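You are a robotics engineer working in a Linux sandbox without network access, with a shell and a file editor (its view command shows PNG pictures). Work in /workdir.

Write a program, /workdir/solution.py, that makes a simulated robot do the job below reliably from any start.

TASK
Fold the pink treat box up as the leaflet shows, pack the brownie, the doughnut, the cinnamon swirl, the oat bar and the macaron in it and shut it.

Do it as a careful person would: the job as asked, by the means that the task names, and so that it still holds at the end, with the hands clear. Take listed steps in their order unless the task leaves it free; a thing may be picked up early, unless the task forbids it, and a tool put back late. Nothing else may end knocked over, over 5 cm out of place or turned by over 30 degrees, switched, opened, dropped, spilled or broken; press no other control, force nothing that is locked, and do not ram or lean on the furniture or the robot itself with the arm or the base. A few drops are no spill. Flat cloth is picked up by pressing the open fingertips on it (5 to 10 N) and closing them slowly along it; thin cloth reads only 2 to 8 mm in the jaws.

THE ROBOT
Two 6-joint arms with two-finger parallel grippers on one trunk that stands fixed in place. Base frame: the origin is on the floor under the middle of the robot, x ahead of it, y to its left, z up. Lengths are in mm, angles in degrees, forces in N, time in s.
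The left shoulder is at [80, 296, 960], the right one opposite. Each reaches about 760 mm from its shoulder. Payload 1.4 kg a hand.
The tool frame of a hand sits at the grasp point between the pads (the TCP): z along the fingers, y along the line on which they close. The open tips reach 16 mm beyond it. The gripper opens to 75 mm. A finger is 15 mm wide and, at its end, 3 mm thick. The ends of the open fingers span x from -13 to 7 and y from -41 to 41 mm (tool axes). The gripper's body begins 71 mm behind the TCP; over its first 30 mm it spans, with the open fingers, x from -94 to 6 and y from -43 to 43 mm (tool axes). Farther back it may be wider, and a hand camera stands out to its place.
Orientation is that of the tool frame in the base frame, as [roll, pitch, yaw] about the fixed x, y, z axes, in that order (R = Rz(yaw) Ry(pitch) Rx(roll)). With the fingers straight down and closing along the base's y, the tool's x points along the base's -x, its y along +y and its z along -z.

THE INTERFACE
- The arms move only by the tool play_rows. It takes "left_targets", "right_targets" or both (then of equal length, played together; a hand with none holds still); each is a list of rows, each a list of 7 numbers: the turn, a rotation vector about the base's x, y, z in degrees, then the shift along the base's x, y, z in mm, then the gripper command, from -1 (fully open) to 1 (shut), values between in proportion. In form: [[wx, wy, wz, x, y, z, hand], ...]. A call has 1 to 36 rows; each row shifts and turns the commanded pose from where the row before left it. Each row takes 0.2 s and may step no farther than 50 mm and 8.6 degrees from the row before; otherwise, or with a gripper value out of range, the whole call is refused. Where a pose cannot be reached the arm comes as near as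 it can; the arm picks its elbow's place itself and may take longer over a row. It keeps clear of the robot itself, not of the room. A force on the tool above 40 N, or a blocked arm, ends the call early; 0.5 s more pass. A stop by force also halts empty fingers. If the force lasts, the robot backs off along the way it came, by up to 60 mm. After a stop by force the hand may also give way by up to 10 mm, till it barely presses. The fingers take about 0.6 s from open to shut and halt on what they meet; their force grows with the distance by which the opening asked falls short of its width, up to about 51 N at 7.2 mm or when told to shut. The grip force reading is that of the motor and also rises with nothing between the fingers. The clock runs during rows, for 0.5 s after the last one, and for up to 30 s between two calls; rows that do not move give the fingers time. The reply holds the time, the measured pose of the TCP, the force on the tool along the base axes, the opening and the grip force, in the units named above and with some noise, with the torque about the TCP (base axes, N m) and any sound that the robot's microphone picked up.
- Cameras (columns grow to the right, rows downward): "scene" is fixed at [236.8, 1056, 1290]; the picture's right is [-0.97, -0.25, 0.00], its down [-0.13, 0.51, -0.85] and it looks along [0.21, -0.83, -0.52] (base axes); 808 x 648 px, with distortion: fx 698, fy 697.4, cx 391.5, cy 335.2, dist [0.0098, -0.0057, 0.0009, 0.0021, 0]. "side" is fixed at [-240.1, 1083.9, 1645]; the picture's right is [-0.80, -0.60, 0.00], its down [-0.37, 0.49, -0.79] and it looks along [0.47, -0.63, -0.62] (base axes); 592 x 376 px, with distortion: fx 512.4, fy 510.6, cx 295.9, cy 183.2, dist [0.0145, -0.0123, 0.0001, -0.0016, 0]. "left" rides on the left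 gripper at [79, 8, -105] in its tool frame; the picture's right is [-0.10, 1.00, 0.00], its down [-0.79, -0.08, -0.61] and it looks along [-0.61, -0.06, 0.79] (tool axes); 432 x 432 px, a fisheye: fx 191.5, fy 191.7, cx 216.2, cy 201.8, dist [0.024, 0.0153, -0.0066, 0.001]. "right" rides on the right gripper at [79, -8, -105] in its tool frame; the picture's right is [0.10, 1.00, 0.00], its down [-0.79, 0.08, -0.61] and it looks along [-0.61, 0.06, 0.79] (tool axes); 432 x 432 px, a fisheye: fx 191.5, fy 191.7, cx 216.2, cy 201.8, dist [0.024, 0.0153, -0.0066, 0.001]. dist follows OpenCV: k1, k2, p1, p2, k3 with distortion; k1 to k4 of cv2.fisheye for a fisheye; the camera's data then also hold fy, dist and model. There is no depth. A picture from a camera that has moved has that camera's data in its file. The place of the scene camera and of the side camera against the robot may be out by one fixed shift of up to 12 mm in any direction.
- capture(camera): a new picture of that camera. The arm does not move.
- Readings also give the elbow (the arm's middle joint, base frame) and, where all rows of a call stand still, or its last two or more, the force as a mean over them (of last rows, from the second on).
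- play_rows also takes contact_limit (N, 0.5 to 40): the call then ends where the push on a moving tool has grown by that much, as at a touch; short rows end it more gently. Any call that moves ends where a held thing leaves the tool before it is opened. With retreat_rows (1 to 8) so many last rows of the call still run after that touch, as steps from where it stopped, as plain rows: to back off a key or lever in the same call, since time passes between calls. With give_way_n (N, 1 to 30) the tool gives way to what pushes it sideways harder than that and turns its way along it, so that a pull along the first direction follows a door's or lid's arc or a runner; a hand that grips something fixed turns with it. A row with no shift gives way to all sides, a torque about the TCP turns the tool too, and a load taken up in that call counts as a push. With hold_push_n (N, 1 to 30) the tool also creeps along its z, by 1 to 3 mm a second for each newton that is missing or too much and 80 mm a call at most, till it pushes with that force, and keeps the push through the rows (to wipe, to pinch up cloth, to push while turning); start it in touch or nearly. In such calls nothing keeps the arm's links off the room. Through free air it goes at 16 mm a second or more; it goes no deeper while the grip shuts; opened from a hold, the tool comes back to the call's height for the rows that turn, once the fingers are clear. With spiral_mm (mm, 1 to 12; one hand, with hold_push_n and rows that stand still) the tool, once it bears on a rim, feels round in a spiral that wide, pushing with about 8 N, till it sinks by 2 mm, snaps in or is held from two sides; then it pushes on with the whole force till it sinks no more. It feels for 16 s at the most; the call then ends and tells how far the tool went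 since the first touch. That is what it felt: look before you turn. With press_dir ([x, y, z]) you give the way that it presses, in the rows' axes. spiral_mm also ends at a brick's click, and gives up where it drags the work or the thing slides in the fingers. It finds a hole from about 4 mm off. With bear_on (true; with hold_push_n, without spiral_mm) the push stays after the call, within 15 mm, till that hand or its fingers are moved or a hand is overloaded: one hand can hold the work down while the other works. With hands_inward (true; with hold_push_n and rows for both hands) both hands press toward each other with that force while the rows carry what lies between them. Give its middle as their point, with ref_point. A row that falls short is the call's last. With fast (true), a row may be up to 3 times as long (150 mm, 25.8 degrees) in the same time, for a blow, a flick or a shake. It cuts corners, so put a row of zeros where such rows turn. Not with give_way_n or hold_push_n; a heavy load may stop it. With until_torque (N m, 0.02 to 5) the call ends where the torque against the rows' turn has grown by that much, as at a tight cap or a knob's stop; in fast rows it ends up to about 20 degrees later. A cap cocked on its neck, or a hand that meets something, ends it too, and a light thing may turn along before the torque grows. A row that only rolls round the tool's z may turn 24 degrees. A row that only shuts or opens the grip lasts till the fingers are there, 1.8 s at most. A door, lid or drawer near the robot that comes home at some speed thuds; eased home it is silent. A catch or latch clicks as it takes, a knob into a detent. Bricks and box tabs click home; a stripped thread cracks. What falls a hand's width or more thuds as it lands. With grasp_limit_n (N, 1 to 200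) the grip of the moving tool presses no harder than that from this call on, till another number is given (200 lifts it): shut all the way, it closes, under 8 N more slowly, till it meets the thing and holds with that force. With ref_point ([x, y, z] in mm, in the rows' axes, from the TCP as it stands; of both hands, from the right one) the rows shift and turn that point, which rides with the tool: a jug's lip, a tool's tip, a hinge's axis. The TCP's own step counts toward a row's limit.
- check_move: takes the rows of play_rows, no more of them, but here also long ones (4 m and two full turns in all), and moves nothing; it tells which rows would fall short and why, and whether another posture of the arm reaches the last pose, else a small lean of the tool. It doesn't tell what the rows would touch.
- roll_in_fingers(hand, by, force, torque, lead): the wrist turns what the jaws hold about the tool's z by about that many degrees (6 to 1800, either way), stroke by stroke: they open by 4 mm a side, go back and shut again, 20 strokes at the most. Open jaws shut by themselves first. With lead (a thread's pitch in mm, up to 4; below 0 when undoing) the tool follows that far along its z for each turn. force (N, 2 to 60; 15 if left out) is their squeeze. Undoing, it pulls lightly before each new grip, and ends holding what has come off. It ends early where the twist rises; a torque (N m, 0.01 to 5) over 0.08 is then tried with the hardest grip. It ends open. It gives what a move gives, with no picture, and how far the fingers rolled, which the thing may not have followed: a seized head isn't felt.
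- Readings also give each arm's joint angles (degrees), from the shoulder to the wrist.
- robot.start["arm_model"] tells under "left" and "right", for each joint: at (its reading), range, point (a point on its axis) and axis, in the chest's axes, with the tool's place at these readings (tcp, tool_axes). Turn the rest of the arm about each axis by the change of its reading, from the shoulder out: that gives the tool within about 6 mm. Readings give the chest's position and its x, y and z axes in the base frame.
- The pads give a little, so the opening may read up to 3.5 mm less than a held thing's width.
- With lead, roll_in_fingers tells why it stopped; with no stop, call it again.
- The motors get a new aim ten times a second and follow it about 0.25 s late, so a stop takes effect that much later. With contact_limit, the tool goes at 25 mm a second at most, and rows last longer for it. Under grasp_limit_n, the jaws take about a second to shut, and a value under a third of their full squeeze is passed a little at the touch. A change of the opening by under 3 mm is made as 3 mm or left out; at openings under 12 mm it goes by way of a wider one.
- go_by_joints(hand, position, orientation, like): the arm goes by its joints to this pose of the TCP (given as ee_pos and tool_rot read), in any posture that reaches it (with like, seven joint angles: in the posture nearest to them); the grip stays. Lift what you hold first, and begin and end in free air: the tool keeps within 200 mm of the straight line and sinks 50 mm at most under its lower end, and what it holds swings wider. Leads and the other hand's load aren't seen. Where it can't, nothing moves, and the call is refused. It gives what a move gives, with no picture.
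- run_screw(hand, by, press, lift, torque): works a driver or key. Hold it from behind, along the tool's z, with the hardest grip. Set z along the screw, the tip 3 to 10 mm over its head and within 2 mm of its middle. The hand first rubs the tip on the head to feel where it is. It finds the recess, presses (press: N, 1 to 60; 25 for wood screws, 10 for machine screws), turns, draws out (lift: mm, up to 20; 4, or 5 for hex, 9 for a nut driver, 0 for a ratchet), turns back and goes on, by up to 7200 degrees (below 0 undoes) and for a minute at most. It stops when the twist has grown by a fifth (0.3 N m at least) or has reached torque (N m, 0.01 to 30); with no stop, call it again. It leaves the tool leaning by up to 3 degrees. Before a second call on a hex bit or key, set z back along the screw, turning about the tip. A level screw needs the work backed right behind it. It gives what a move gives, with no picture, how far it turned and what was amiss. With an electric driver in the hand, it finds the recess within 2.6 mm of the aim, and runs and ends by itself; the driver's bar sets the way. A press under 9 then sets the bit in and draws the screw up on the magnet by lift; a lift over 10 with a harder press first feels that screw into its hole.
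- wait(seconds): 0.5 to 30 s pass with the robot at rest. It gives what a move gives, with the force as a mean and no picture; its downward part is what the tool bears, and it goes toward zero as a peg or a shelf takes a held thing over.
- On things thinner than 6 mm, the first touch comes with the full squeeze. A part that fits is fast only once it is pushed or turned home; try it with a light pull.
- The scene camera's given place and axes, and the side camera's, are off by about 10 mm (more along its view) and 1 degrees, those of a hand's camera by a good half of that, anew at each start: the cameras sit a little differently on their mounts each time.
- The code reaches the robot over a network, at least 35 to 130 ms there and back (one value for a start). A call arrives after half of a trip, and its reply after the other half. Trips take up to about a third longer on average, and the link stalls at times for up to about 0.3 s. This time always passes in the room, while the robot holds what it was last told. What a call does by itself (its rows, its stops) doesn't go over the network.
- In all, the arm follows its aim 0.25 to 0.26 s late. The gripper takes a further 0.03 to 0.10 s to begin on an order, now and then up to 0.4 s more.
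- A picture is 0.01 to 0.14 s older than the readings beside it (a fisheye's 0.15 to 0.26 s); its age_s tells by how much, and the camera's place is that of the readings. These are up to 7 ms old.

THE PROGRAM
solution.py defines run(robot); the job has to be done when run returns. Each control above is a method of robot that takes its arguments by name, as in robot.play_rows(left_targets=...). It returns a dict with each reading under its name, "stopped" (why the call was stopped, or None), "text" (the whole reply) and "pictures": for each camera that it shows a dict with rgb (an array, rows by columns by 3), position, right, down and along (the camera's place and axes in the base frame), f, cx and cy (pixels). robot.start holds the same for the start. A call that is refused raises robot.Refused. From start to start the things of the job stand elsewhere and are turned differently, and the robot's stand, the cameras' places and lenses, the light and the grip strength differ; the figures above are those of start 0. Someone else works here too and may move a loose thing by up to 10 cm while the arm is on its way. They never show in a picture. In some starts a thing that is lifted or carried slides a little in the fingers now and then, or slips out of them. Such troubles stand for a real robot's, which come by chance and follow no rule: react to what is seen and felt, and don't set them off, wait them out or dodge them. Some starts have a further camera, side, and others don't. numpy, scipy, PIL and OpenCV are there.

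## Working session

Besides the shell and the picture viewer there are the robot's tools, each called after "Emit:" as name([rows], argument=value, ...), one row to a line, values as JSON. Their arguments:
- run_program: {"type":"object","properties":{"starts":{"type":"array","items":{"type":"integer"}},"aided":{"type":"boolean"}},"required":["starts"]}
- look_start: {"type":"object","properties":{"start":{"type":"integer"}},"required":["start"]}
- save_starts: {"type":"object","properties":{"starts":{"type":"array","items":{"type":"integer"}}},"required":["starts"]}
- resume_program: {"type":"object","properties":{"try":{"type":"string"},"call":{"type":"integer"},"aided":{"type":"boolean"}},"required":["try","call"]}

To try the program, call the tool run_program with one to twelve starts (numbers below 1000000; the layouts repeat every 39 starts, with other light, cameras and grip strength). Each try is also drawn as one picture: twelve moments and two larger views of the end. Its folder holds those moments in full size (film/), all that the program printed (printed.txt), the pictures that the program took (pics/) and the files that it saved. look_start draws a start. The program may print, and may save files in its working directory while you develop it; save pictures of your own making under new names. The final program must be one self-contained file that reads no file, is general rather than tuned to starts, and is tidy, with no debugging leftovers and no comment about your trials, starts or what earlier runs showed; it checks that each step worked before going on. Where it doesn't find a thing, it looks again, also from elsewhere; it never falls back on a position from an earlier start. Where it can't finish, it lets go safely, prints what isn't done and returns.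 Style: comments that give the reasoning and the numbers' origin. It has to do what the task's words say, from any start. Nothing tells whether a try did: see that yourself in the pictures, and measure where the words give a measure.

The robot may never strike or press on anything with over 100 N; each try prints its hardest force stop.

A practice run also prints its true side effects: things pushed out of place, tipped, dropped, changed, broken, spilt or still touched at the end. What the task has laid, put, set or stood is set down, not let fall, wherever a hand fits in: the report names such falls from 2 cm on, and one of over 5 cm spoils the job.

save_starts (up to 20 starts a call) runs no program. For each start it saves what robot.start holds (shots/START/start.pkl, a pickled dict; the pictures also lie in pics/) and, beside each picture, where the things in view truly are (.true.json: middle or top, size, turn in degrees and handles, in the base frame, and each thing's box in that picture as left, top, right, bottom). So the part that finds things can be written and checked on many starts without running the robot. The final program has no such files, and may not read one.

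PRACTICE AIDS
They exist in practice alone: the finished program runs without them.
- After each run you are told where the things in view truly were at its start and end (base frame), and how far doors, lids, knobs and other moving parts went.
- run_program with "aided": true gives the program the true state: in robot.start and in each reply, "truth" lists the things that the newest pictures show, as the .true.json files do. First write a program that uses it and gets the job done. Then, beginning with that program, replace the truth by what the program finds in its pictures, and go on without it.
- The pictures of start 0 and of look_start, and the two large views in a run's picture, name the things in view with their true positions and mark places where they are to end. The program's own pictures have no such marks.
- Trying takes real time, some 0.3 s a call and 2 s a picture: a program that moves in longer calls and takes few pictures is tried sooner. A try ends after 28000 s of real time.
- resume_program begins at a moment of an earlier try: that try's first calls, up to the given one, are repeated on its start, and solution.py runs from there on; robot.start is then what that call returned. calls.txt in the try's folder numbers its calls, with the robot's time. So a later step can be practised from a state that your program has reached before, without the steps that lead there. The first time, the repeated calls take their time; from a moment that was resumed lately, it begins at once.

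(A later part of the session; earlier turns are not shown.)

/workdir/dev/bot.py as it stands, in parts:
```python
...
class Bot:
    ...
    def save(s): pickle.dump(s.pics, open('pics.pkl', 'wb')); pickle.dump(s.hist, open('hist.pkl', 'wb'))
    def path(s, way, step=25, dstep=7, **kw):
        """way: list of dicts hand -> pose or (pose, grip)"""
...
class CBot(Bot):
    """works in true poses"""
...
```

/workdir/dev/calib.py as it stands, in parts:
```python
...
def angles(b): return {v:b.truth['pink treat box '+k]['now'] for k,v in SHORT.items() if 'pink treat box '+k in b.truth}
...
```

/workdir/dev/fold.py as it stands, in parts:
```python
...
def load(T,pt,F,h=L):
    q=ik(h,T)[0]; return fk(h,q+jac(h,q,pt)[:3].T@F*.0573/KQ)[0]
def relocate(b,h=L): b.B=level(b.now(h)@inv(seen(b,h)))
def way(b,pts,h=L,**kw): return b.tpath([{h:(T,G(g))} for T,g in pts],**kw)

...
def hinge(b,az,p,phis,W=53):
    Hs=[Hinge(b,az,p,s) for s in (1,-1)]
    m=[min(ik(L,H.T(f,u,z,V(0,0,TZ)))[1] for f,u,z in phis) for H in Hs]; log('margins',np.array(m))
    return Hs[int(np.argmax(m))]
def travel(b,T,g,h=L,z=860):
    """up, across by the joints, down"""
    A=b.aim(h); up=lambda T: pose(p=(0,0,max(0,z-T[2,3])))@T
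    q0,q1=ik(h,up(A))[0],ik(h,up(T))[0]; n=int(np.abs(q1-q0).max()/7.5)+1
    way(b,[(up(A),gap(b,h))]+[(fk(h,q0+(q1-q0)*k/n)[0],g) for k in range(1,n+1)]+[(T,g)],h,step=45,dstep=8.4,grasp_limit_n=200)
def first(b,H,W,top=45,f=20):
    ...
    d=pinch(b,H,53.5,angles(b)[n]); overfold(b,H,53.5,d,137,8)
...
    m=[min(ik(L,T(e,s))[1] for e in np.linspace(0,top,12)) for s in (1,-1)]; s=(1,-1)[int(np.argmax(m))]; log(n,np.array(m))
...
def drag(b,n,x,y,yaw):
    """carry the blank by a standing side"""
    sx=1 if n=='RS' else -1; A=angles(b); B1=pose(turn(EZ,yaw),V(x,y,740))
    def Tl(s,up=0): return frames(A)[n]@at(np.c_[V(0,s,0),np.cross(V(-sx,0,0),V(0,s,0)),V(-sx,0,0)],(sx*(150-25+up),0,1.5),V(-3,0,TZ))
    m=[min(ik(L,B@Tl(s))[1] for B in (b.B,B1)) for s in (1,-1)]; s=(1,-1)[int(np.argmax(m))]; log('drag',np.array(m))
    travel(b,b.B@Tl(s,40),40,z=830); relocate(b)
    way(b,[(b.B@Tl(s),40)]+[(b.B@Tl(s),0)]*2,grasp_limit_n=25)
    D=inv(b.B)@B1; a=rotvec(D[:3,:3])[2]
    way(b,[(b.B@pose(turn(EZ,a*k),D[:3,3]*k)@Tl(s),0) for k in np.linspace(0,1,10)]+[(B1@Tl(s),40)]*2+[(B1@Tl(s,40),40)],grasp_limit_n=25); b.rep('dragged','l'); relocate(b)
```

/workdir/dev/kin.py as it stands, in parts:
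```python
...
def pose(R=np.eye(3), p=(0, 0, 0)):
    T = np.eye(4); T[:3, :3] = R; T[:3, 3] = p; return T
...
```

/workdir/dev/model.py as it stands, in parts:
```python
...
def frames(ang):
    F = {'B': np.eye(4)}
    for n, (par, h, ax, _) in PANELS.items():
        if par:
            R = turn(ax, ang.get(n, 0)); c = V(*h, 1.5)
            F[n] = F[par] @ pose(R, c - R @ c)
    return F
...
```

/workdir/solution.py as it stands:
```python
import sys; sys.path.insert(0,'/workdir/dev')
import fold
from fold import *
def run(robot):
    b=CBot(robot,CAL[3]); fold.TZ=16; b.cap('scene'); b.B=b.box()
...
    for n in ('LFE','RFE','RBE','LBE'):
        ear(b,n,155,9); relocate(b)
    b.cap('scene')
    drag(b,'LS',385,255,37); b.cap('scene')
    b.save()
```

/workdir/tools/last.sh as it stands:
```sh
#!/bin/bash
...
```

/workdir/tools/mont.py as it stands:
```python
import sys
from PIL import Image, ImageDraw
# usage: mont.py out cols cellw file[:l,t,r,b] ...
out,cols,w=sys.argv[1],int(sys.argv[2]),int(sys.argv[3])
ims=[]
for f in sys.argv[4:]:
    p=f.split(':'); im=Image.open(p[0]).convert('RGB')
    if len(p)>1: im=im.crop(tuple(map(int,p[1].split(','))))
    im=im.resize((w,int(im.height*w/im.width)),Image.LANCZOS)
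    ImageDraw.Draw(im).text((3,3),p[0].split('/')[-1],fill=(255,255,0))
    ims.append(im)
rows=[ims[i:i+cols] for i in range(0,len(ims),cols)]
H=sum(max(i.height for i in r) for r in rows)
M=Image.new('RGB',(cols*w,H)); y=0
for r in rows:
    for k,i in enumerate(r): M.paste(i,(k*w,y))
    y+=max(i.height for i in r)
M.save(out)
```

```bash
cd /workdir; tools/last.sh 2 800 scene | cut -c1-200 | uniq -w 8
```

```text
drag [ 26.8 -38.2]
199.4 dragged: l p[290.2 267.7 825.1] e[2.  2.  0.6] r[ 0.1 -0.5  0.4] F[ 0.3  0.5 -1.8] g40.5 | box 399,264,742,4,t0 LFE=-1 LBE=-1 LS=80 RS=80 
LFE [ 31.3 -61. ]
205.3 grip: l p[303.3 155.7 786.2] e[ 2.4  1.4 -0.4] r[-0.2 -0.2  0.5] F[ 0.4 -1.1  0.6] g2.4 | box 399,264,742,4,t0 RFE=-1 LBE=-1 LS=80 RS=80 
207.5 ear 30: l p[317.2 158.2 788.9] e[3.5 0.3 1.1] r[ 0.2 -0.7 -0.4] F[-1.3  1.  -0.3] g2.4 | box 398,264,742,5,t0 LFE=29 RFE=-1 LBE=-1 LS=79 RS=80 
209.7 ear 80: l p[328.4 181.1 790.3] e[1.6 2.  0.4] r[ 0.8 -0.2 -0.1] F[-0.5  0.3 -0.1] g2.4 | box 388,276,742,10,t0 LFE=74 RFE=-1 LBE=-1 LS=79 RS=80 
213.3 ear 155: l p[310.  212.7 785.6] e[2.4 1.2 0.6] r[-0.   0.1  0.1] F[-0.7  0.6  3.7] g2.4 | box 383,279,741,12,t0 LFE=147 RFE=-1 LBE=-1 LS=80 RS=80 
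218.3 free: l p[322.7 179.8 824.5] e[ 0.8  1.6 -1.2] r[ 0.4 -0.   0.5] F[-0.5 -0.4 -1. ] g29.6 | box 385,277,742,13,t0 LFE=74 RFE=-1 LBE=-1 LS=79 RS=80 
RFE [-59.3   8.4]
228.1 grip: l p[513.6 194.3 784. ] e[1.5 0.4 0. ] r[0.2 0.4 0.1] F[-1.5 -0.2 -0.3] g2.4 | box 386,277,742,13,t0 LFE=74 RFE=-2 RBE=-1 LS=79 RS=79 
230.3 ear 30: l p[495.4 194.7 787.5] e[ 2.1 -0.8  2.5] r[-0.2  0.4  0.7] F[ 3.7 -0.6  4.4] g2.4 | box 387,281,742,12,t0 LFE=74 RFE=27 RBE=-1 LS=79 RS=79 
232.5 ear 80: l p[471.8 212.8 792.6] e[ 0.5 -1.3  2.6] r[0.1 0.6 0.9] F[-2.5 -0.9  1.8] g2.4 | box 387,282,742,11,t0 LFE=74 RFE=76 RBE=-1 LS=79 RS=79 
236.1 ear 155: l p[474.2 258.8 792.3] e[-5.8  3.5  4.4] r[1.8 1.2 2. ] F[ 4.4 -1.   3.1] g2.4 | box 397,314,741,-3,t0 LFE=74 RFE=135 RBE=-1 LS=79 RS=79 
241.2 free: l p[478.7 216.3 826.7] e[ 2.5  1.9 -0.7] r[0.6 0.1 0.3] F[ 4.9 -1.1  0.3] g29.6 | box 405,309,742,-3,t0 LFE=74 RFE=66 RBE=-1 LS=79 RS=78 
RBE [  8.7 -58.2]
UNREACH left [ 5.  67.7 35.2 88.1  1.2 79.5] -0.1440643757804878
  ! left hand out of reach, approached as far as the arm can : row 17 (row 17: joint 4 at its end (1 is at the shoulder); short by 10.0 mm and 6.0 degrees)
STOP 
249.2 grip: l p[514.5 418.8 790.9] e[0.2 1.8 3.8] r[ 0.  -0.3  0. ] F[3.5 0.  3. ] g2.4 | box 405,309,742,-3,t0 RFE=66 LBE=-1 RBE=-1 RS=79 
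251.4 ear 30: l p[495.8 413.2 794.4] e[-0.8  2.4  6.2] r[ 0.4  0.1 -0.8] F[-4.1  0.8  4.6] g2.4 | box 406,308,741,-2,t0 RFE=66 LBE=-1 RBE=28 LS=79 RS=79 
253.6 ear 80: l p[476.7 388.7 798.6] e[-3.2  1.7  6.6] r[ 0.1  0.8 -0.7] F[-4.3 -1.9  5. ] g2.4 | box 407,307,742,-2,t0 RFE=66 LBE=-1 RBE=78 LS=79 RS=78 
257.2 ear 155: l p[496.4 347.4 792.6] e[-1.8 -2.   6.5] r[-1.1  0.6 -0.9] F[4.5 0.4 6.8] g2.4 | box 409,304,741,1,t0 RFE=66 LBE=-1 RBE=150 LS=79 RS=78 
UNREACH left [ 8.2 79.5 13.8 98.   2.3 21.2] -10.022677417249241
  ! left hand out of reach, approached as far as the arm can : row 21 (row 21: joint 4 at its end (1 is at the shoulder); short by 18.0 mm and 0.0 degrees)
STOP 
262.2 free: l p[480.2 387.2 811.3] e[0. 0. 0.] r[0. 0. 0.] F[ 4.2  1.  -0.7] g30.6 | box 411,304,742,1,t0 RFE=66 LBE=-1 RBE=78 LS=79 RS=78 
LBE [-61.7  32.2]
UNREACH left [ 8.4 71.7 28.9 90.4  2.2 21.2] -2.3877808927936144
  ! left hand out of reach, approached as far as the arm can : row 1 (row 1: joint 4 at its end (1 is at the shoulder); short by 11.0 mm and 0.0 degrees)
STOP 
269.4 grip: l p[303.4 405.4 786.8] e[ 0.3 -0.4  2.6] r[ 0.2  0.3 -0.4] F[-0.5 -0.1 -0.3] g0.0 | box 402,305,742,3,t0 LFE=74 LBE=-2 RBE=78 LS=67 RS=78 
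271.6 ear 30: l p[316.  402.1 787.4] e[-0.  -0.3  0.9] r[0.4 0.1 0. ] F[ 0.1 -0.1 -0.6] g0.0 | box 402,305,742,3,t0 LFE=74 LBE=-2 RBE=78 LS=67 RS=78 
275.8 ear 80: l p[331.2 381.6 790.9] e[ 1.1 -0.2  0.8] r[ 0.2 -0.2  0.1] F[ 0.8  1.2 -0.4] g0.0 | box 402,305,742,3,t0 LFE=74 LBE=-2 RBE=78 LS=67 RS=78 
282.6 ear 155: l p[311.  350.8 787.6] e[-1.1  0.1  1.1] r[-0.1 -0.2 -0. ] F[ 1.3  0.4 -1. ] g0.0 | box 402,305,742,3,t0 LFE=74 LBE=-2 RBE=78 LS=67 RS=78 
287.6 free: l p[326.  381.5 825.5] e[ 1.  -0.5 -0.3] r[ 0.7 -0.1 -0.5] F[-0.6  0.2 -1.5] g29.9 | box 402,305,742,3,t0 LFE=74 LBE=-2 RBE=78 LS=67 RS=78 
drag [ 10.5 -45. ]
300.4 dragged: l p[284.2 182.5 821.1] e[1.7 0.2 0.6] r[ 0.2 -0.2 -0.4] F[ 0.1  0.2 -1.5] g40.5 | box 390,260,742,35,t0 LFE=74 LBE=-1 RBE=78 LS=66 
```

View /workdir/out/a.png

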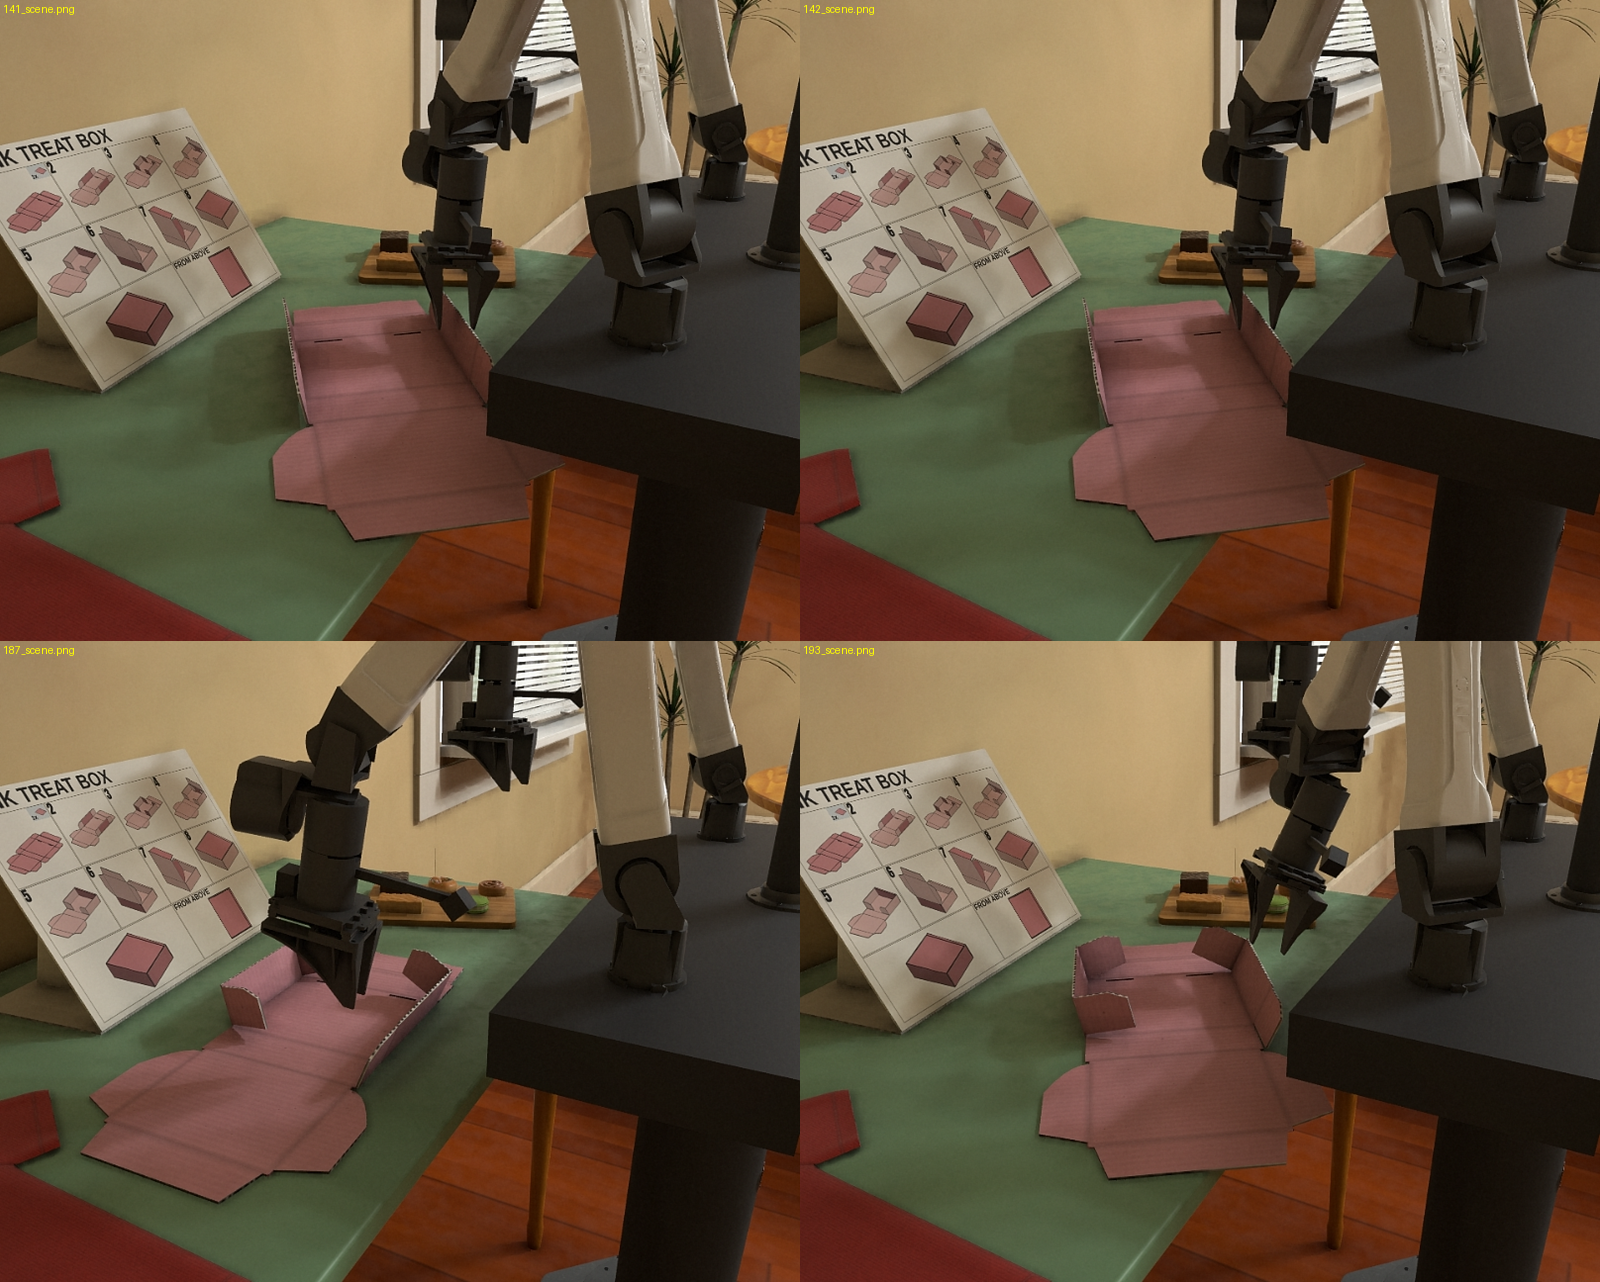

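```bash
cd /workdir; python3 - <<'E'
s=open('dev/fold.py').read()
i=s.index('def ear('); j=s.index('def drag(')
s=s[:i]+'''def ear(b,n,top=140,f=9):
    sx=1 if n[0]=='R' else -1; sy=1 if n[1]=='B' else -1; A=angles(b); S=n[0]+'S'
    def T(e,s,up=0,side=90):
        F=frames({S:90,n:e})[n]; R=np.c_[V(0,s,0),np.cross(V(-sx,0,0),V(0,s,0)),V(-sx,0,0)]
        return b.B@pose(p=(sx*40*cd(side),0,0))@F@at(R,(sx*(148.5-27+up),sy*(75.7+33),1.5),V(-3,0,TZ))
    m=[min(ik(L,T(e,s))[1] for e in np.linspace(0,top,12)) for s in (1,-1)]; s=(1,-1)[int(np.argmax(m))]; log(n,np.array(m))
    travel(b,T(A.get(n,0),s,40,A[S]),40,z=820); relocate(b); A=angles(b)
    way(b,[(T(A[n],s,0,A[S]),40)]+[(T(A[n],s),0)]*2,grasp_limit_n=30); b.rep('grip','l')
    way(b,[(load(T(x,s,-.2*f),V(0,0,0),V(0,0,-f)),0) for x in np.linspace(A[n],top,20)],dstep=8.4); b.rep(f'ear','l')
    way(b,[(T(x,s),0) for x in np.linspace(top,80,9)]+[(T(80,s),30)]*2+[(T(80,s,40),30)],dstep=8.4); b.rep('free','l')
'''+s[j:]
open('dev/fold.py','w').write(s)
E
sed -i 's/ear(b,n,155,4)/ear(b,n,155,9)/; s/400,260,0/385,260,-3/' solution.py
cat > tools/last.sh <<'E'
#!/bin/bash
# print log of last run; montage of the last N pictures matching filter: last.sh N width filter
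cd /workdir; d=$(ls -d runs/* | tail -1); cut -c1-220 $d/log.txt | uniq -w 8; tail -5 $d/printed.txt; n=${1:-1}; python3 tools/mont.py out/a.png $(( n>4 ? 4 : n )) ${2:-640} $(ls $d/pics/*${3:-scene}*.png | tail -$n)
E
```

```text
(no output)
```

Emit:
resume_program(try="024_start3", call=113, aided=true)

```text
start 3: the program ran to its end; ended at 276 s after 37 calls; force stops 0; side effects: none; picture: runs/027_start3/film.png
truly, at the start (base frame, mm): pink treat box middle [379.0, 255.0, 741.0], turned 37.0 degrees; brownie middle [556.0, -131.0, 766.0], turned 115.0 degrees; pink treat box inside top [377.0, 256.0, 743.0], turned 37.0 degrees; doughnut middle [477.0, -161.0, 763.0], turned 111.0 degrees; cinnamon swirl middle [397.0, -192.0, 763.0], turned 151.0 degrees; oat bar middle [498.0, -43.0, 763.0], turned -162.0 degrees; macaron middle [386.0, -86.0, 764.0], turned 111.0 degrees; pink treat box left front ear middle [345.0, 96.0, 741.0], turned to -0.0 degrees (shut 90.0, open 0.0); pink treat box left side middle [281.0, 180.0, 741.0], turned to 0.0 degrees (shut 90.0, open 0.0); pink treat box front wall middle [443.0, 171.0, 741.0], turned to -0.0 degrees (shut 90.0, open 0.0); pink treat box wall top middle [461.0, 147.0, 741.0], turned to -0.0 degrees (shut 90.0, open 0.0); serving board middle [459.0, -109.0, 746.0], turned 111.0 degrees; pink treat box inner wall middle [479.0, 124.0, 741.0], turned to -0.0 degrees (shut 90.0, open 0.0); pink treat box left back ear middle [217.0, 263.0, 741.0], turned to 0.0 degrees (shut 90.0, open 0.0); pink treat box back wall middle [314.0, 339.0, 741.0], turned to -0.0 degrees (shut 90.0, open 0.0); pink treat box right front ear middle [540.0, 246.0, 741.0], turned to -0.0 degrees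 (shut 90.0, open 0.0)
truly, at the end (base frame, mm): pink treat box middle [400.0, 256.0, 742.0], turned 37.0 degrees; brownie middle [556.0, -131.0, 766.0], turned 115.0 degrees; pink treat box inside top [399.0, 257.0, 743.0], turned 37.0 degrees; doughnut middle [477.0, -162.0, 763.0], turned 111.0 degrees; cinnamon swirl middle [397.0, -192.0, 763.0], turned 151.0 degrees; oat bar middle [498.0, -43.0, 763.0], turned -162.0 degrees; macaron middle [386.0, -86.0, 764.0], turned 111.0 degrees; pink treat box left side middle [318.0, 195.0, 768.0], turned to 78.8 degrees (shut 90.0, open 0.0); pink treat box left back ear middle [293.0, 277.0, 773.0], turned to 79.8 degrees (shut 90.0, open 0.0); pink treat box left front ear middle [389.0, 147.0, 773.0], turned to 79.8 degrees (shut 90.0, open 0.0); pink treat box back wall middle [337.0, 340.0, 742.0], turned to 0.0 degrees (shut 90.0, open 0.0); pink treat box front wall middle [463.0, 171.0, 742.0], turned to -0.0 degrees (shut 90.0, open 0.0); pink treat box wall top middle [481.0, 147.0, 742.0], turned to 0.0 degrees (shut 90.0, open 0.0); pink treat box left lid wing middle [185.0, 357.0, 742.0], turned to 0.1 degrees (shut 90.0, open 0.0); pink treat box inner wall middle [498.0, 123.0, 742.0], turned to -0.0 degrees (shut 90.0, open 0.0); pink treat box right back ear middle [407.0, 382.0, 771.0], turned to 42.3 degrees (shut 90.0, open 0.0)
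truly, parts that move: pink treat box left front ear turns from 90 (shut) to 0 (open) degrees: -0 at the start, -1.3 to 154.8 on the way, 79.8 at the end; pink treat box left side turns from 90 (shut) to 0 (open) degrees: 0 at the start, 0 to 91.2 on the way, 78.8 at the end; pink treat box front wall turns from 90 (shut) to 0 (open) degrees: -0 at the start, -0 to 0.5 on the way, -0 at the end; pink treat box wall top turns from 90 (shut) to 0 (open) degrees: -0 at the start, -0 to -0 on the way, 0 at the end; pink treat box inner wall turns from 90 (shut) to 0 (open) degrees: -0 at the start, -0 to -0 on the way, -0 at the end; pink treat box left back ear turns from 90 (shut) to 0 (open) degrees: 0 at the start, -1.3 to 152.5 on the way, 79.8 at the end; pink treat box back wall turns from 90 (shut) to 0 (open) degrees: -0 at the start, -0.1 to 0.4 on the way, 0 at the end; pink treat box right front ear turns from 90 (shut) to 0 (open) degrees: -0 at the start, -1.1 to 118.8 on the way, 51.2 at the end
```

```bash
cd /workdir; tools/last.sh; tail -1 $(ls -d runs/* | tail -1)/calls.txt
```

```text
drag [ 22.6 -38.2]
199.4 dragged: l p[275.9 272.7 824.7] e[2.4 1.1 0.1] r[-0.2 -0.3  0.2] F[ 0.4  0.6 -1.7] g40.5 | box 385,264,742,1,t0 LFE=-1 LBE=-1 LS=80 RS=80 
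LFE [ 39.3 -54.8]
203.3 grip: l p[291.4 160.1 783.3] e[ 2.2 -0.5  0.1] r[-0.1 -0.4  0.4] F[ 0.8 -1.1 -0.9] g10.5 | box 388,264,742,2,t0 LFE=1 RFE=-1 LBE=-1 LS=80 RS=80 
208.0 ear: l p[302.6 215.1 779.3] e[ 2.7 -3.8  2.9] r[-1.2  0.2 -0.1] F[1.9 1.  9.5] g2.4 | box 385,264,742,1,t0 FW=0 LFE=155 RFE=-1 LBE=-1 LS=90 RS=80 
213.0 free: l p[319.8 184.4 822.4] e[ 1.4  1.2 -0.3] r[0.3 0.2 0.7] F[-0.2  0.4 -1.3] g30.3 | box 384,267,742,3,t0 FW=0 LFE=80 RFE=-1 LBE=-1 LS=80 RS=80 
RFE [-54.3  12.7]
218.7 grip: l p[488.6 162.4 778.9] e[ 1.8 -0.4 -0.3] r[0.1 0.5 0.3] F[-2.   0.3 -0.3] g10.5 | box 381,267,742,2,t0 LFE=80 RFE=-1 RBE=-1 LS=80 RS=80 
223.4 ear: l p[463.6 226.5 782.2] e[ 1.1 -1.2  6.8] r[-0.  -0.6  2.4] F[ 0.3 -0.2 13.9] g2.4 | box 434,310,742,-29,t0 FW=0 LFE=80 RFE=119 RBE=-1 LS=80 RS=88 
228.4 free: l p[447.9 190.8 818.9] e[-0.2  1.7 -2.8] r[ 0.5 -0.1  0.1] F[ 1.8 -1.6  0. ] g30.3 | box 435,310,742,-29,t0 FW=0 LFE=80 RFE=51 RBE=-1 LS=80 RS=81 
RBE [ -3.7 -56.9]
UNREACH left [  1.7  62.1  46.4  71.5   0.  122. ] -3.9757803439519535
235.9 grip: l p[573.4 359.5 782. ] e[ 0.1 -3.1  1.6] r[ 0.4 -0.2  2.5] F[-2.9 -0.8 -0.5] g2.4 | box 440,302,742,-26,t0 RFE=51 LBE=-1 RBE=-1 RS=90 
UNREACH left [  2.3  63.9  54.4  63.3  -1.1 122.6] -4.609769130526942
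240.6 ear: l p[532.2 307.3 779.9] e[ 5.4 -2.9  7. ] r[-0.1 -1.5  0.5] F[ 3.4 -0.5 10.3] g2.4 | box 503,219,741,24,t0 RFE=51 LBE=-1 RBE=102 LS=80 RS=92 
245.7 free: l p[527.6 349.7 821.5] e[-0.  -2.6 -0.8] r[ 0.3 -0.1  2.3] F[ 3.   0.1 -1. ] g30.3 | box 502,222,742,26,t0 RFE=51 LBE=-1 RBE=42 LS=80 RS=81 
LBE [-59.2   5.9]
252.7 grip: l p[369.5 275.1 780.8] e[ 1.6 -1.9  1. ] r[-0.2  0.4  0.8] F[-0.1 -0.4  0.2] g18.4 | box 502,222,742,26,t0 LFE=80 RBE=42 LS=80 RS=81 
257.5 ear: l p[404.3 231.  781.4] e[1.9 1.3 4.4] r[0.7 0.  1.2] F[2.8 0.5 8.7] g2.4 | box 501,220,741,25,t0 LFE=80 LBE=152 RBE=42 LS=91 RS=81 
262.6 free: l p[406.  263.2 820.4] e[ 0.5 -2.8 -1.3] r[0.4 0.5 0.5] F[-0.2 -0.3 -1.3] g30.3 | box 502,220,742,25,t0 LFE=80 LBE=80 RBE=42 LS=80 RS=81 
drag [ 45.3 -33.7]
275.7 dragged: l p[299.3 192.4 825.3] e[ 3.2 -1.2 -0.4] r[ 0.5 -0.3  0.5] F[ 0.1  0.1 -2. ] g40.5 | box 400,256,742,37,t0 LFE=80 LBE=80 RBE=42 LS=79 
150 275.9 s capture
```

```bash
cd /workdir; python3 - <<'E'
s=open('dev/fold.py').read()
s=s.replace("def T(e,s,up=0,side=90):","def T(e,s,up=0,side=84):").replace("frames({S:90,n:e})","frames({S:84,n:e})").replace("sx*40*cd(side)","sx*40*(cd(side)-cd(84))")
s=s.replace("""    way(b,[(load(T(x,s,-.2*f),V(0,0,0),V(0,0,-f)),0) for x in np.linspace(A[n],top,20)],dstep=8.4); b.rep(f'ear','l')
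""","""    for c in np.linspace(A[n],top,20).reshape(5,4): way(b,[(load(T(x,s,-.2*f),V(0,0,0),V(0,0,-f)),0) for x in c],dstep=8.4); b.rep(f'ear {c[-1]:.0f}','l')
""").replace("[(T(A[n],s),0)]*2","[(T(A[n],s),0)]*4")
open('dev/fold.py','w').write(s)
E
sed -i 's/ear(b,n,155,9)/ear(b,n,155,8)/' solution.py
```

```text
(no output)
```

Emit:
resume_program(try="024_start3", call=113, aided=true)

```text
start 3: the program ran to its end; ended at 288 s after 53 calls; force stops 0; side effects: none; picture: runs/028_start3/film.png
truly, at the start (base frame, mm): pink treat box middle [379.0, 255.0, 741.0], turned 37.0 degrees; brownie middle [556.0, -131.0, 766.0], turned 115.0 degrees; pink treat box inside top [377.0, 256.0, 743.0], turned 37.0 degrees; doughnut middle [477.0, -161.0, 763.0], turned 111.0 degrees; cinnamon swirl middle [397.0, -192.0, 763.0], turned 151.0 degrees; oat bar middle [498.0, -43.0, 763.0], turned -162.0 degrees; macaron middle [386.0, -86.0, 764.0], turned 111.0 degrees; pink treat box left front ear middle [345.0, 96.0, 741.0], turned to -0.0 degrees (shut 90.0, open 0.0); pink treat box left side middle [281.0, 180.0, 741.0], turned to 0.0 degrees (shut 90.0, open 0.0); pink treat box front wall middle [443.0, 171.0, 741.0], turned to -0.0 degrees (shut 90.0, open 0.0); pink treat box wall top middle [461.0, 147.0, 741.0], turned to -0.0 degrees (shut 90.0, open 0.0); serving board middle [459.0, -109.0, 746.0], turned 111.0 degrees; pink treat box inner wall middle [479.0, 124.0, 741.0], turned to -0.0 degrees (shut 90.0, open 0.0); pink treat box left back ear middle [217.0, 263.0, 741.0], turned to 0.0 degrees (shut 90.0, open 0.0); pink treat box back wall middle [314.0, 339.0, 741.0], turned to -0.0 degrees (shut 90.0, open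 0.0); pink treat box right front ear middle [540.0, 246.0, 741.0], turned to -0.0 degrees (shut 90.0, open 0.0)
truly, at the end (base frame, mm): pink treat box middle [391.0, 255.0, 742.0], turned 36.0 degrees; brownie middle [556.0, -131.0, 766.0], turned 115.0 degrees; pink treat box inside top [390.0, 257.0, 743.0], turned 36.0 degrees; doughnut middle [477.0, -161.0, 763.0], turned 111.0 degrees; cinnamon swirl middle [397.0, -192.0, 763.0], turned 151.0 degrees; oat bar middle [498.0, -43.0, 763.0], turned -162.0 degrees; macaron middle [386.0, -86.0, 764.0], turned 111.0 degrees; pink treat box left side middle [309.0, 195.0, 768.0], turned to 79.9 degrees (shut 90.0, open 0.0); pink treat box left back ear middle [284.0, 278.0, 773.0], turned to 79.4 degrees (shut 90.0, open 0.0); pink treat box left front ear middle [380.0, 147.0, 773.0], turned to 79.1 degrees (shut 90.0, open 0.0); pink treat box back wall middle [328.0, 341.0, 742.0], turned to 0.0 degrees (shut 90.0, open 0.0); pink treat box front wall middle [454.0, 170.0, 742.0], turned to 0.3 degrees (shut 90.0, open 0.0); pink treat box wall top middle [471.0, 146.0, 742.0], turned to 0.0 degrees (shut 90.0, open 0.0); pink treat box right back ear middle [399.0, 377.0, 772.0], turned to 53.3 degrees (shut 90.0, open 0.0); pink treat box inner wall middle [489.0, 123.0, 742.0], turned to -0.0 degrees (shut 90.0, open 0.0); pink treat box left lid wing middle [176.0, 357.0, 742.0], turned to 0.1 degrees (shut 90.0, open 0.0)
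truly, parts that move: pink treat box left front ear turns from 90 (shut) to 0 (open) degrees: -0 at the start, -1.3 to 154.2 on the way, 79.1 at the end; pink treat box left side turns from 90 (shut) to 0 (open) degrees: 0 at the start, 0 to 84.7 on the way, 79.9 at the end; pink treat box front wall turns from 90 (shut) to 0 (open) degrees: -0 at the start, -0 to 0.8 on the way, 0.3 at the end; pink treat box wall top turns from 90 (shut) to 0 (open) degrees: -0 at the start, -0 to -0 on the way, 0 at the end; pink treat box inner wall turns from 90 (shut) to 0 (open) degrees: -0 at the start, -0 to -0 on the way, -0 at the end; pink treat box left back ear turns from 90 (shut) to 0 (open) degrees: 0 at the start, -1.3 to 153.5 on the way, 79.4 at the end; pink treat box back wall turns from 90 (shut) to 0 (open) degrees: -0 at the start, -0.8 to 0.2 on the way, 0 at the end; pink treat box right front ear turns from 90 (shut) to 0 (open) degrees: -0 at the start, -2.1 to 125.5 on the way, 58.1 at the end
```

```bash
cd /workdir; tools/last.sh | sed 's/ l p\[[^]]*\]//'; tail -1 $(ls -d runs/* | tail -1)/calls.txt
```

```text
drag [ 22.6 -38.2]
199.4 dragged: e[2.2 1.8 0.5] r[ 0.  -0.5  0.2] F[ 0.5  0.6 -1.7] g40.5 | box 386,263,742,3,t0 LFE=-1 LBE=-1 LS=79 RS=80 
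LFE [ 33.3 -59.9]
203.4 grip: e[ 2.2 -0.5  0.2] r[-0.3 -0.3  0.4] F[-0.3 -0.6 -0.6] g7.1 | box 388,263,742,3,t0 LFE=1 RFE=-1 LBE=-1 LS=79 RS=80 
204.8 ear 23: e[4.2 0.9 3.3] r[ 0.6 -1.  -0.2] F[-0.2 -3.7 10.6] g2.4 | box 388,263,742,3,t1 FW=1 LFE=23 RFE=-1 LBE=-1 LS=84 RS=80 BW=-1 
206.3 ear 56: e[3.6 0.4 3.1] r[ 0.4 -0.5 -0.2] F[ 0.6 -0.7 10. ] g2.4 | box 387,264,742,4,t0 FW=1 LFE=56 RFE=-1 LBE=-1 LS=84 RS=80 BW=-1 
207.7 ear 89: e[ 3.2 -0.6  3.1] r[-0.1 -0.3 -0.3] F[2.1 1.4 9.9] g2.4 | box 387,264,742,4,t0 FW=1 LFE=88 RFE=-1 LBE=-1 LS=84 RS=80 
209.1 ear 122: e[ 3.9 -1.1  2.6] r[-0.6  0.1  0.1] F[ 2.4 -0.1  9.1] g2.4 | box 386,264,742,4,t0 FW=1 LFE=121 RFE=-1 LBE=-1 LS=84 RS=80 
210.5 ear 155: e[ 4.6 -2.1  3.3] r[-0.7 -0.3 -0.1] F[ 1.4  2.3 11.9] g2.4 | box 386,265,742,4,t0 FW=1 LFE=154 RFE=-1 LBE=-1 LS=84 RS=80 
215.5 free: e[ 2.5  1.2 -1.4] r[ 0.1 -0.1  0.7] F[-0.5 -0.5 -1.3] g30.3 | box 385,265,742,5,t0 FW=1 LFE=80 RFE=-1 LBE=-1 LS=80 RS=80 
RFE [-55.6  11.6]
223.7 grip: e[3.5 1.1 1.5] r[0.2 0.4 0.2] F[ 1.3 -1.   2.2] g3.1 | box 386,265,742,5,t0 FW=1 LFE=80 RFE=-2 RBE=-1 LS=80 RS=83 
225.2 ear 24: e[ 3.6 -2.4  7.1] r[-0.7  0.   1.2] F[-1.5 -0.8  7.1] g2.4 | box 386,265,742,5,t0 FW=1 LFE=80 RFE=22 RBE=-1 LS=80 RS=84 BW=-1 
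226.7 ear 56: e[ 1.9 -3.2  7.1] r[-0.7  0.5  0.8] F[-3.6  0.3  7.1] g2.4 | box 387,266,742,5,t0 FW=1 LFE=80 RFE=54 RBE=-1 LS=80 RS=84 
228.2 ear 89: e[ 1.6 -2.3  6.3] r[-0.3  0.2  0.9] F[-2.2  0.   8.9] g2.4 | box 387,266,742,5,t0 FW=1 LFE=80 RFE=87 RBE=-1 LS=80 RS=84 
229.6 ear 122: e[ 0.  -1.5  6.6] r[ 0.4 -0.   1.9] F[-1.8  1.   7.2] g2.4 | box 393,276,742,-1,t0 LFE=80 RFE=113 RBE=-1 LS=80 RS=84 
231.0 ear 155: e[-2.7  3.2  8.2] r[1.4 0.1 3. ] F[-2.6 -1.4 10.6] g2.4 | box 419,307,742,-19,t0 LFE=80 RFE=126 RBE=-1 LS=80 RS=82 
236.0 free: e[ 0.8  2.3 -2.6] r[0.7 0.1 0.2] F[-1.   0.7  0.4] g29.6 | box 420,305,742,-18,t0 LFE=80 RFE=58 RBE=-1 LS=80 RS=81 
RBE [  5.9 -61.7]
243.7 grip: e[ 1.7 -0.2  0.7] r[-0.6 -0.3  0.5] F[-4.9 -0.5 -0.7] g2.0 | box 421,305,742,-18,t0 RFE=58 LBE=-1 RBE=-2 RS=84 
245.1 ear 24: e[4.4 1.9 5.3] r[ 0.5 -1.  -0.5] F[-2.9 -0.1  6.3] g2.4 | box 420,305,742,-18,t0 RFE=58 LBE=-1 RBE=22 LS=80 RS=85 
246.5 ear 56: e[3.8 1.5 4.7] r[ 0.6 -1.1 -0.3] F[-3.4  0.2  5.6] g2.4 | box 420,305,741,-18,t0 RFE=58 LBE=-1 RBE=55 LS=80 RS=85 
248.0 ear 89: e[3.7 1.8 4.4] r[ 0.6 -0.7 -0.9] F[-2.6  0.1  6.6] g2.4 | box 421,301,741,-16,t0 RFE=58 LBE=-1 RBE=86 LS=80 RS=84 
249.4 ear 122: e[1.6 1.3 6.5] r[ 0.2 -0.  -1.4] F[-2.2 -0.1  6. ] g2.4 | box 428,279,741,-6,t0 RFE=58 LBE=-1 RBE=107 LS=80 RS=80 
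250.8 ear 155: e[0.4 0.3 7.6] r[-0.2  0.5 -1.5] F[-3.1  0.5  7.8] g2.4 | box 454,245,741,14,t0 RFE=58 LBE=-1 RBE=120 LS=80 RS=79 
255.8 free: e[ 0.9 -1.9 -0.2] r[-0.2 -0.1  0.6] F[ 5.5  0.6 -0.1] g30.3 | box 457,247,742,12,t0 RFE=58 LBE=-1 RBE=53 LS=80 RS=79 
LBE [-58.4  31.9]
262.4 grip: e[1.6 0.2 0.2] r[0.1 0.5 0.3] F[-0.3  0.3 -0.8] g10.2 | box 457,247,742,12,t0 LFE=79 LBE=-1 RBE=53 LS=80 RS=79 
263.8 ear 23: e[ 5.4 -2.1  3.7] r[-0.9 -0.5  1. ] F[-2.6  2.2 10. ] g2.4 | box 457,247,742,12,t0 LFE=79 LBE=22 RBE=53 LS=84 RS=79 
265.2 ear 56: e[ 5.  -1.6  3.7] r[-0.5 -0.5  0.9] F[-0.2  2.2 10.5] g2.4 | box 457,246,742,11,t0 FW=1 LFE=79 LBE=54 RBE=53 LS=84 RS=79 
266.6 ear 89: e[ 4.9 -1.   3.7] r[-0.1 -0.6  1.1] F[ 2.6  0.8 13.7] g2.4 | box 457,246,742,11,t0 FW=1 LFE=79 LBE=87 RBE=53 LS=84 RS=79 
268.0 ear 122: e[ 5.5 -0.7  3.8] r[ 0.4 -0.9  0.4] F[ 1.2 -0.7 11.4] g2.4 | box 456,246,741,11,t0 FW=1 LFE=79 LBE=120 RBE=53 LS=84 RS=79 
269.4 ear 155: e[ 6.1 -0.9  4. ] r[ 0.5 -1.3  0.4] F[ 1.3 -0.9 12.1] g2.4 | box 456,246,741,11,t0 FW=1 LFE=79 LBE=154 RBE=53 LS=85 RS=79 
274.5 free: e[1.8 1.1 0.9] r[0.4 0.2 0.3] F[ 0.3 -0.4 -1.6] g30.3 | box 454,247,742,11,t0 FW=1 LFE=79 LBE=80 RBE=53 LS=80 RS=79 
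drag [ 45.3 -33.7]
287.9 dragged: e[ 0.4 -0.5 -1.4] r[-0.1 -0.2 -0. ] F[ 2.4 -1.1 -1. ] g40.5 | box 391,255,742,36,t0 LFE=79 LBE=79 RBE=53 LS=80 
166 288.2 s capture
```

```bash
cd /workdir; python3 - <<'E'
s=open('dev/fold.py').read()
s=s.replace("""    for c in np.linspace(A[n],top,20).reshape(5,4): way(b,[(load(T(x,s,-.2*f),V(0,0,0),V(0,0,-f)),0) for x in c],dstep=8.4); b.rep(f'ear {c[-1]:.0f}','l')
""","""    way(b,[(load(T(x,s),V(0,0,0),V(0,0,-np.interp(x,[20,90],[7,f]))),0) for x in np.linspace(A[n],top,20)],dstep=8.4); b.rep(f'ear','l')
""").replace("75.7+33","75.7+36")
open('dev/fold.py','w').write(s)
E
cat > solution.py <<'E'
import sys; sys.path.insert(0,'/workdir/dev')
import fold
from fold import *
def run(robot):
    b=CBot(robot,CAL[3]); fold.TZ=16; b.cap('scene'); b.B=b.box()
    drag(b,'LS',385,260,-3)
    for n in ('LFE','RFE','RBE','LBE'):
        ear(b,n,155,16); relocate(b)
    drag(b,'LS',385,255,37); b.cap('scene'); log('ears done')
    H=hinge(b,-90,(0,-139),[(-6,25,25),(45,15,22)])
    for i in range(2): first(b,H,51.5); b.cap('scene')
    b.save()
E
```

```text
(no output)
```

Emit:
resume_program(try="024_start3", call=113, aided=true)

```text
start 3: the program ran to its end; ended at 314 s after 60 calls; force stops 0; side effects: treat box right front ear is still touched; picture: runs/029_start3/film.png
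truly, at the start (base frame, mm): pink treat box middle [379.0, 255.0, 741.0], turned 37.0 degrees; brownie middle [556.0, -131.0, 766.0], turned 115.0 degrees; pink treat box inside top [377.0, 256.0, 743.0], turned 37.0 degrees; doughnut middle [477.0, -161.0, 763.0], turned 111.0 degrees; cinnamon swirl middle [397.0, -192.0, 763.0], turned 151.0 degrees; oat bar middle [498.0, -43.0, 763.0], turned -162.0 degrees; macaron middle [386.0, -86.0, 764.0], turned 111.0 degrees; pink treat box left front ear middle [345.0, 96.0, 741.0], turned to -0.0 degrees (shut 90.0, open 0.0); pink treat box left side middle [281.0, 180.0, 741.0], turned to 0.0 degrees (shut 90.0, open 0.0); pink treat box front wall middle [443.0, 171.0, 741.0], turned to -0.0 degrees (shut 90.0, open 0.0); pink treat box wall top middle [461.0, 147.0, 741.0], turned to -0.0 degrees (shut 90.0, open 0.0); serving board middle [459.0, -109.0, 746.0], turned 111.0 degrees; pink treat box inner wall middle [479.0, 124.0, 741.0], turned to -0.0 degrees (shut 90.0, open 0.0); pink treat box left back ear middle [217.0, 263.0, 741.0], turned to 0.0 degrees (shut 90.0, open 0.0); pink treat box back wall middle [314.0, 339.0, 741.0], turned to -0.0 degrees (shut 90.0, open 0.0); pink treat box right front ear middle [540.0, 246.0, 741.0], turned to -0.0 degrees (shut 90.0, open 0.0)
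truly, at the end (base frame, mm): pink treat box middle [375.0, 272.0, 742.0], turned 41.0 degrees; brownie middle [556.0, -131.0, 766.0], turned 115.0 degrees; pink treat box inside top [374.0, 274.0, 743.0], turned 41.0 degrees; doughnut middle [477.0, -161.0, 763.0], turned 111.0 degrees; cinnamon swirl middle [397.0, -192.0, 763.0], turned 151.0 degrees; oat bar middle [498.0, -43.0, 763.0], turned -162.0 degrees; macaron middle [386.0, -86.0, 764.0], turned 111.0 degrees; pink treat box inner wall middle [482.0, 149.0, 751.0], turned to 21.5 degrees (shut 90.0, open 0.0); pink treat box wall top middle [464.0, 170.0, 742.0], turned to -0.4 degrees (shut 90.0, open 0.0); pink treat box front wall middle [445.0, 192.0, 742.0], turned to -0.1 degrees (shut 90.0, open 0.0); pink treat box left front ear middle [374.0, 163.0, 773.0], turned to 78.6 degrees (shut 90.0, open 0.0); pink treat box right front ear middle [480.0, 267.0, 775.0], turned to 96.2 degrees (shut 90.0, open 0.0); pink treat box left side middle [299.0, 206.0, 768.0], turned to 79.2 degrees (shut 90.0, open 0.0); pink treat box right side middle [454.0, 340.0, 767.0], turned to 73.7 degrees (shut 90.0, open 0.0); serving board middle [459.0, -109.0, 746.0], turned 111.0 degrees; pink treat box left back ear middle [267.0, 286.0, 773.0], turned to 79.6 degrees (shut 90.0, open 0.0)
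truly, parts that move: pink treat box left front ear turns from 90 (shut) to 0 (open) degrees: -0 at the start, -1.3 to 153.1 on the way, 78.6 at the end; pink treat box left side turns from 90 (shut) to 0 (open) degrees: 0 at the start, 0 to 85.3 on the way, 79.2 at the end; pink treat box front wall turns from 90 (shut) to 0 (open) degrees: -0 at the start, -0.9 to 0.4 on the way, -0.1 at the end; pink treat box wall top turns from 90 (shut) to 0 (open) degrees: -0 at the start, -1.5 to 11.5 on the way, -0.4 at the end; pink treat box inner wall turns from 90 (shut) to 0 (open) degrees: -0 at the start, -0.1 to 51.6 on the way, 21.5 at the end; pink treat box left back ear turns from 90 (shut) to 0 (open) degrees: 0 at the start, -1.3 to 154.5 on the way, 79.6 at the end; pink treat box back wall turns from 90 (shut) to 0 (open) degrees: -0 at the start, -0.2 to 0.1 on the way, -0 at the end; pink treat box right front ear turns from 90 (shut) to 0 (open) degrees: -0 at the start, -1.1 to 131.8 on the way, 96.2 at the end
```

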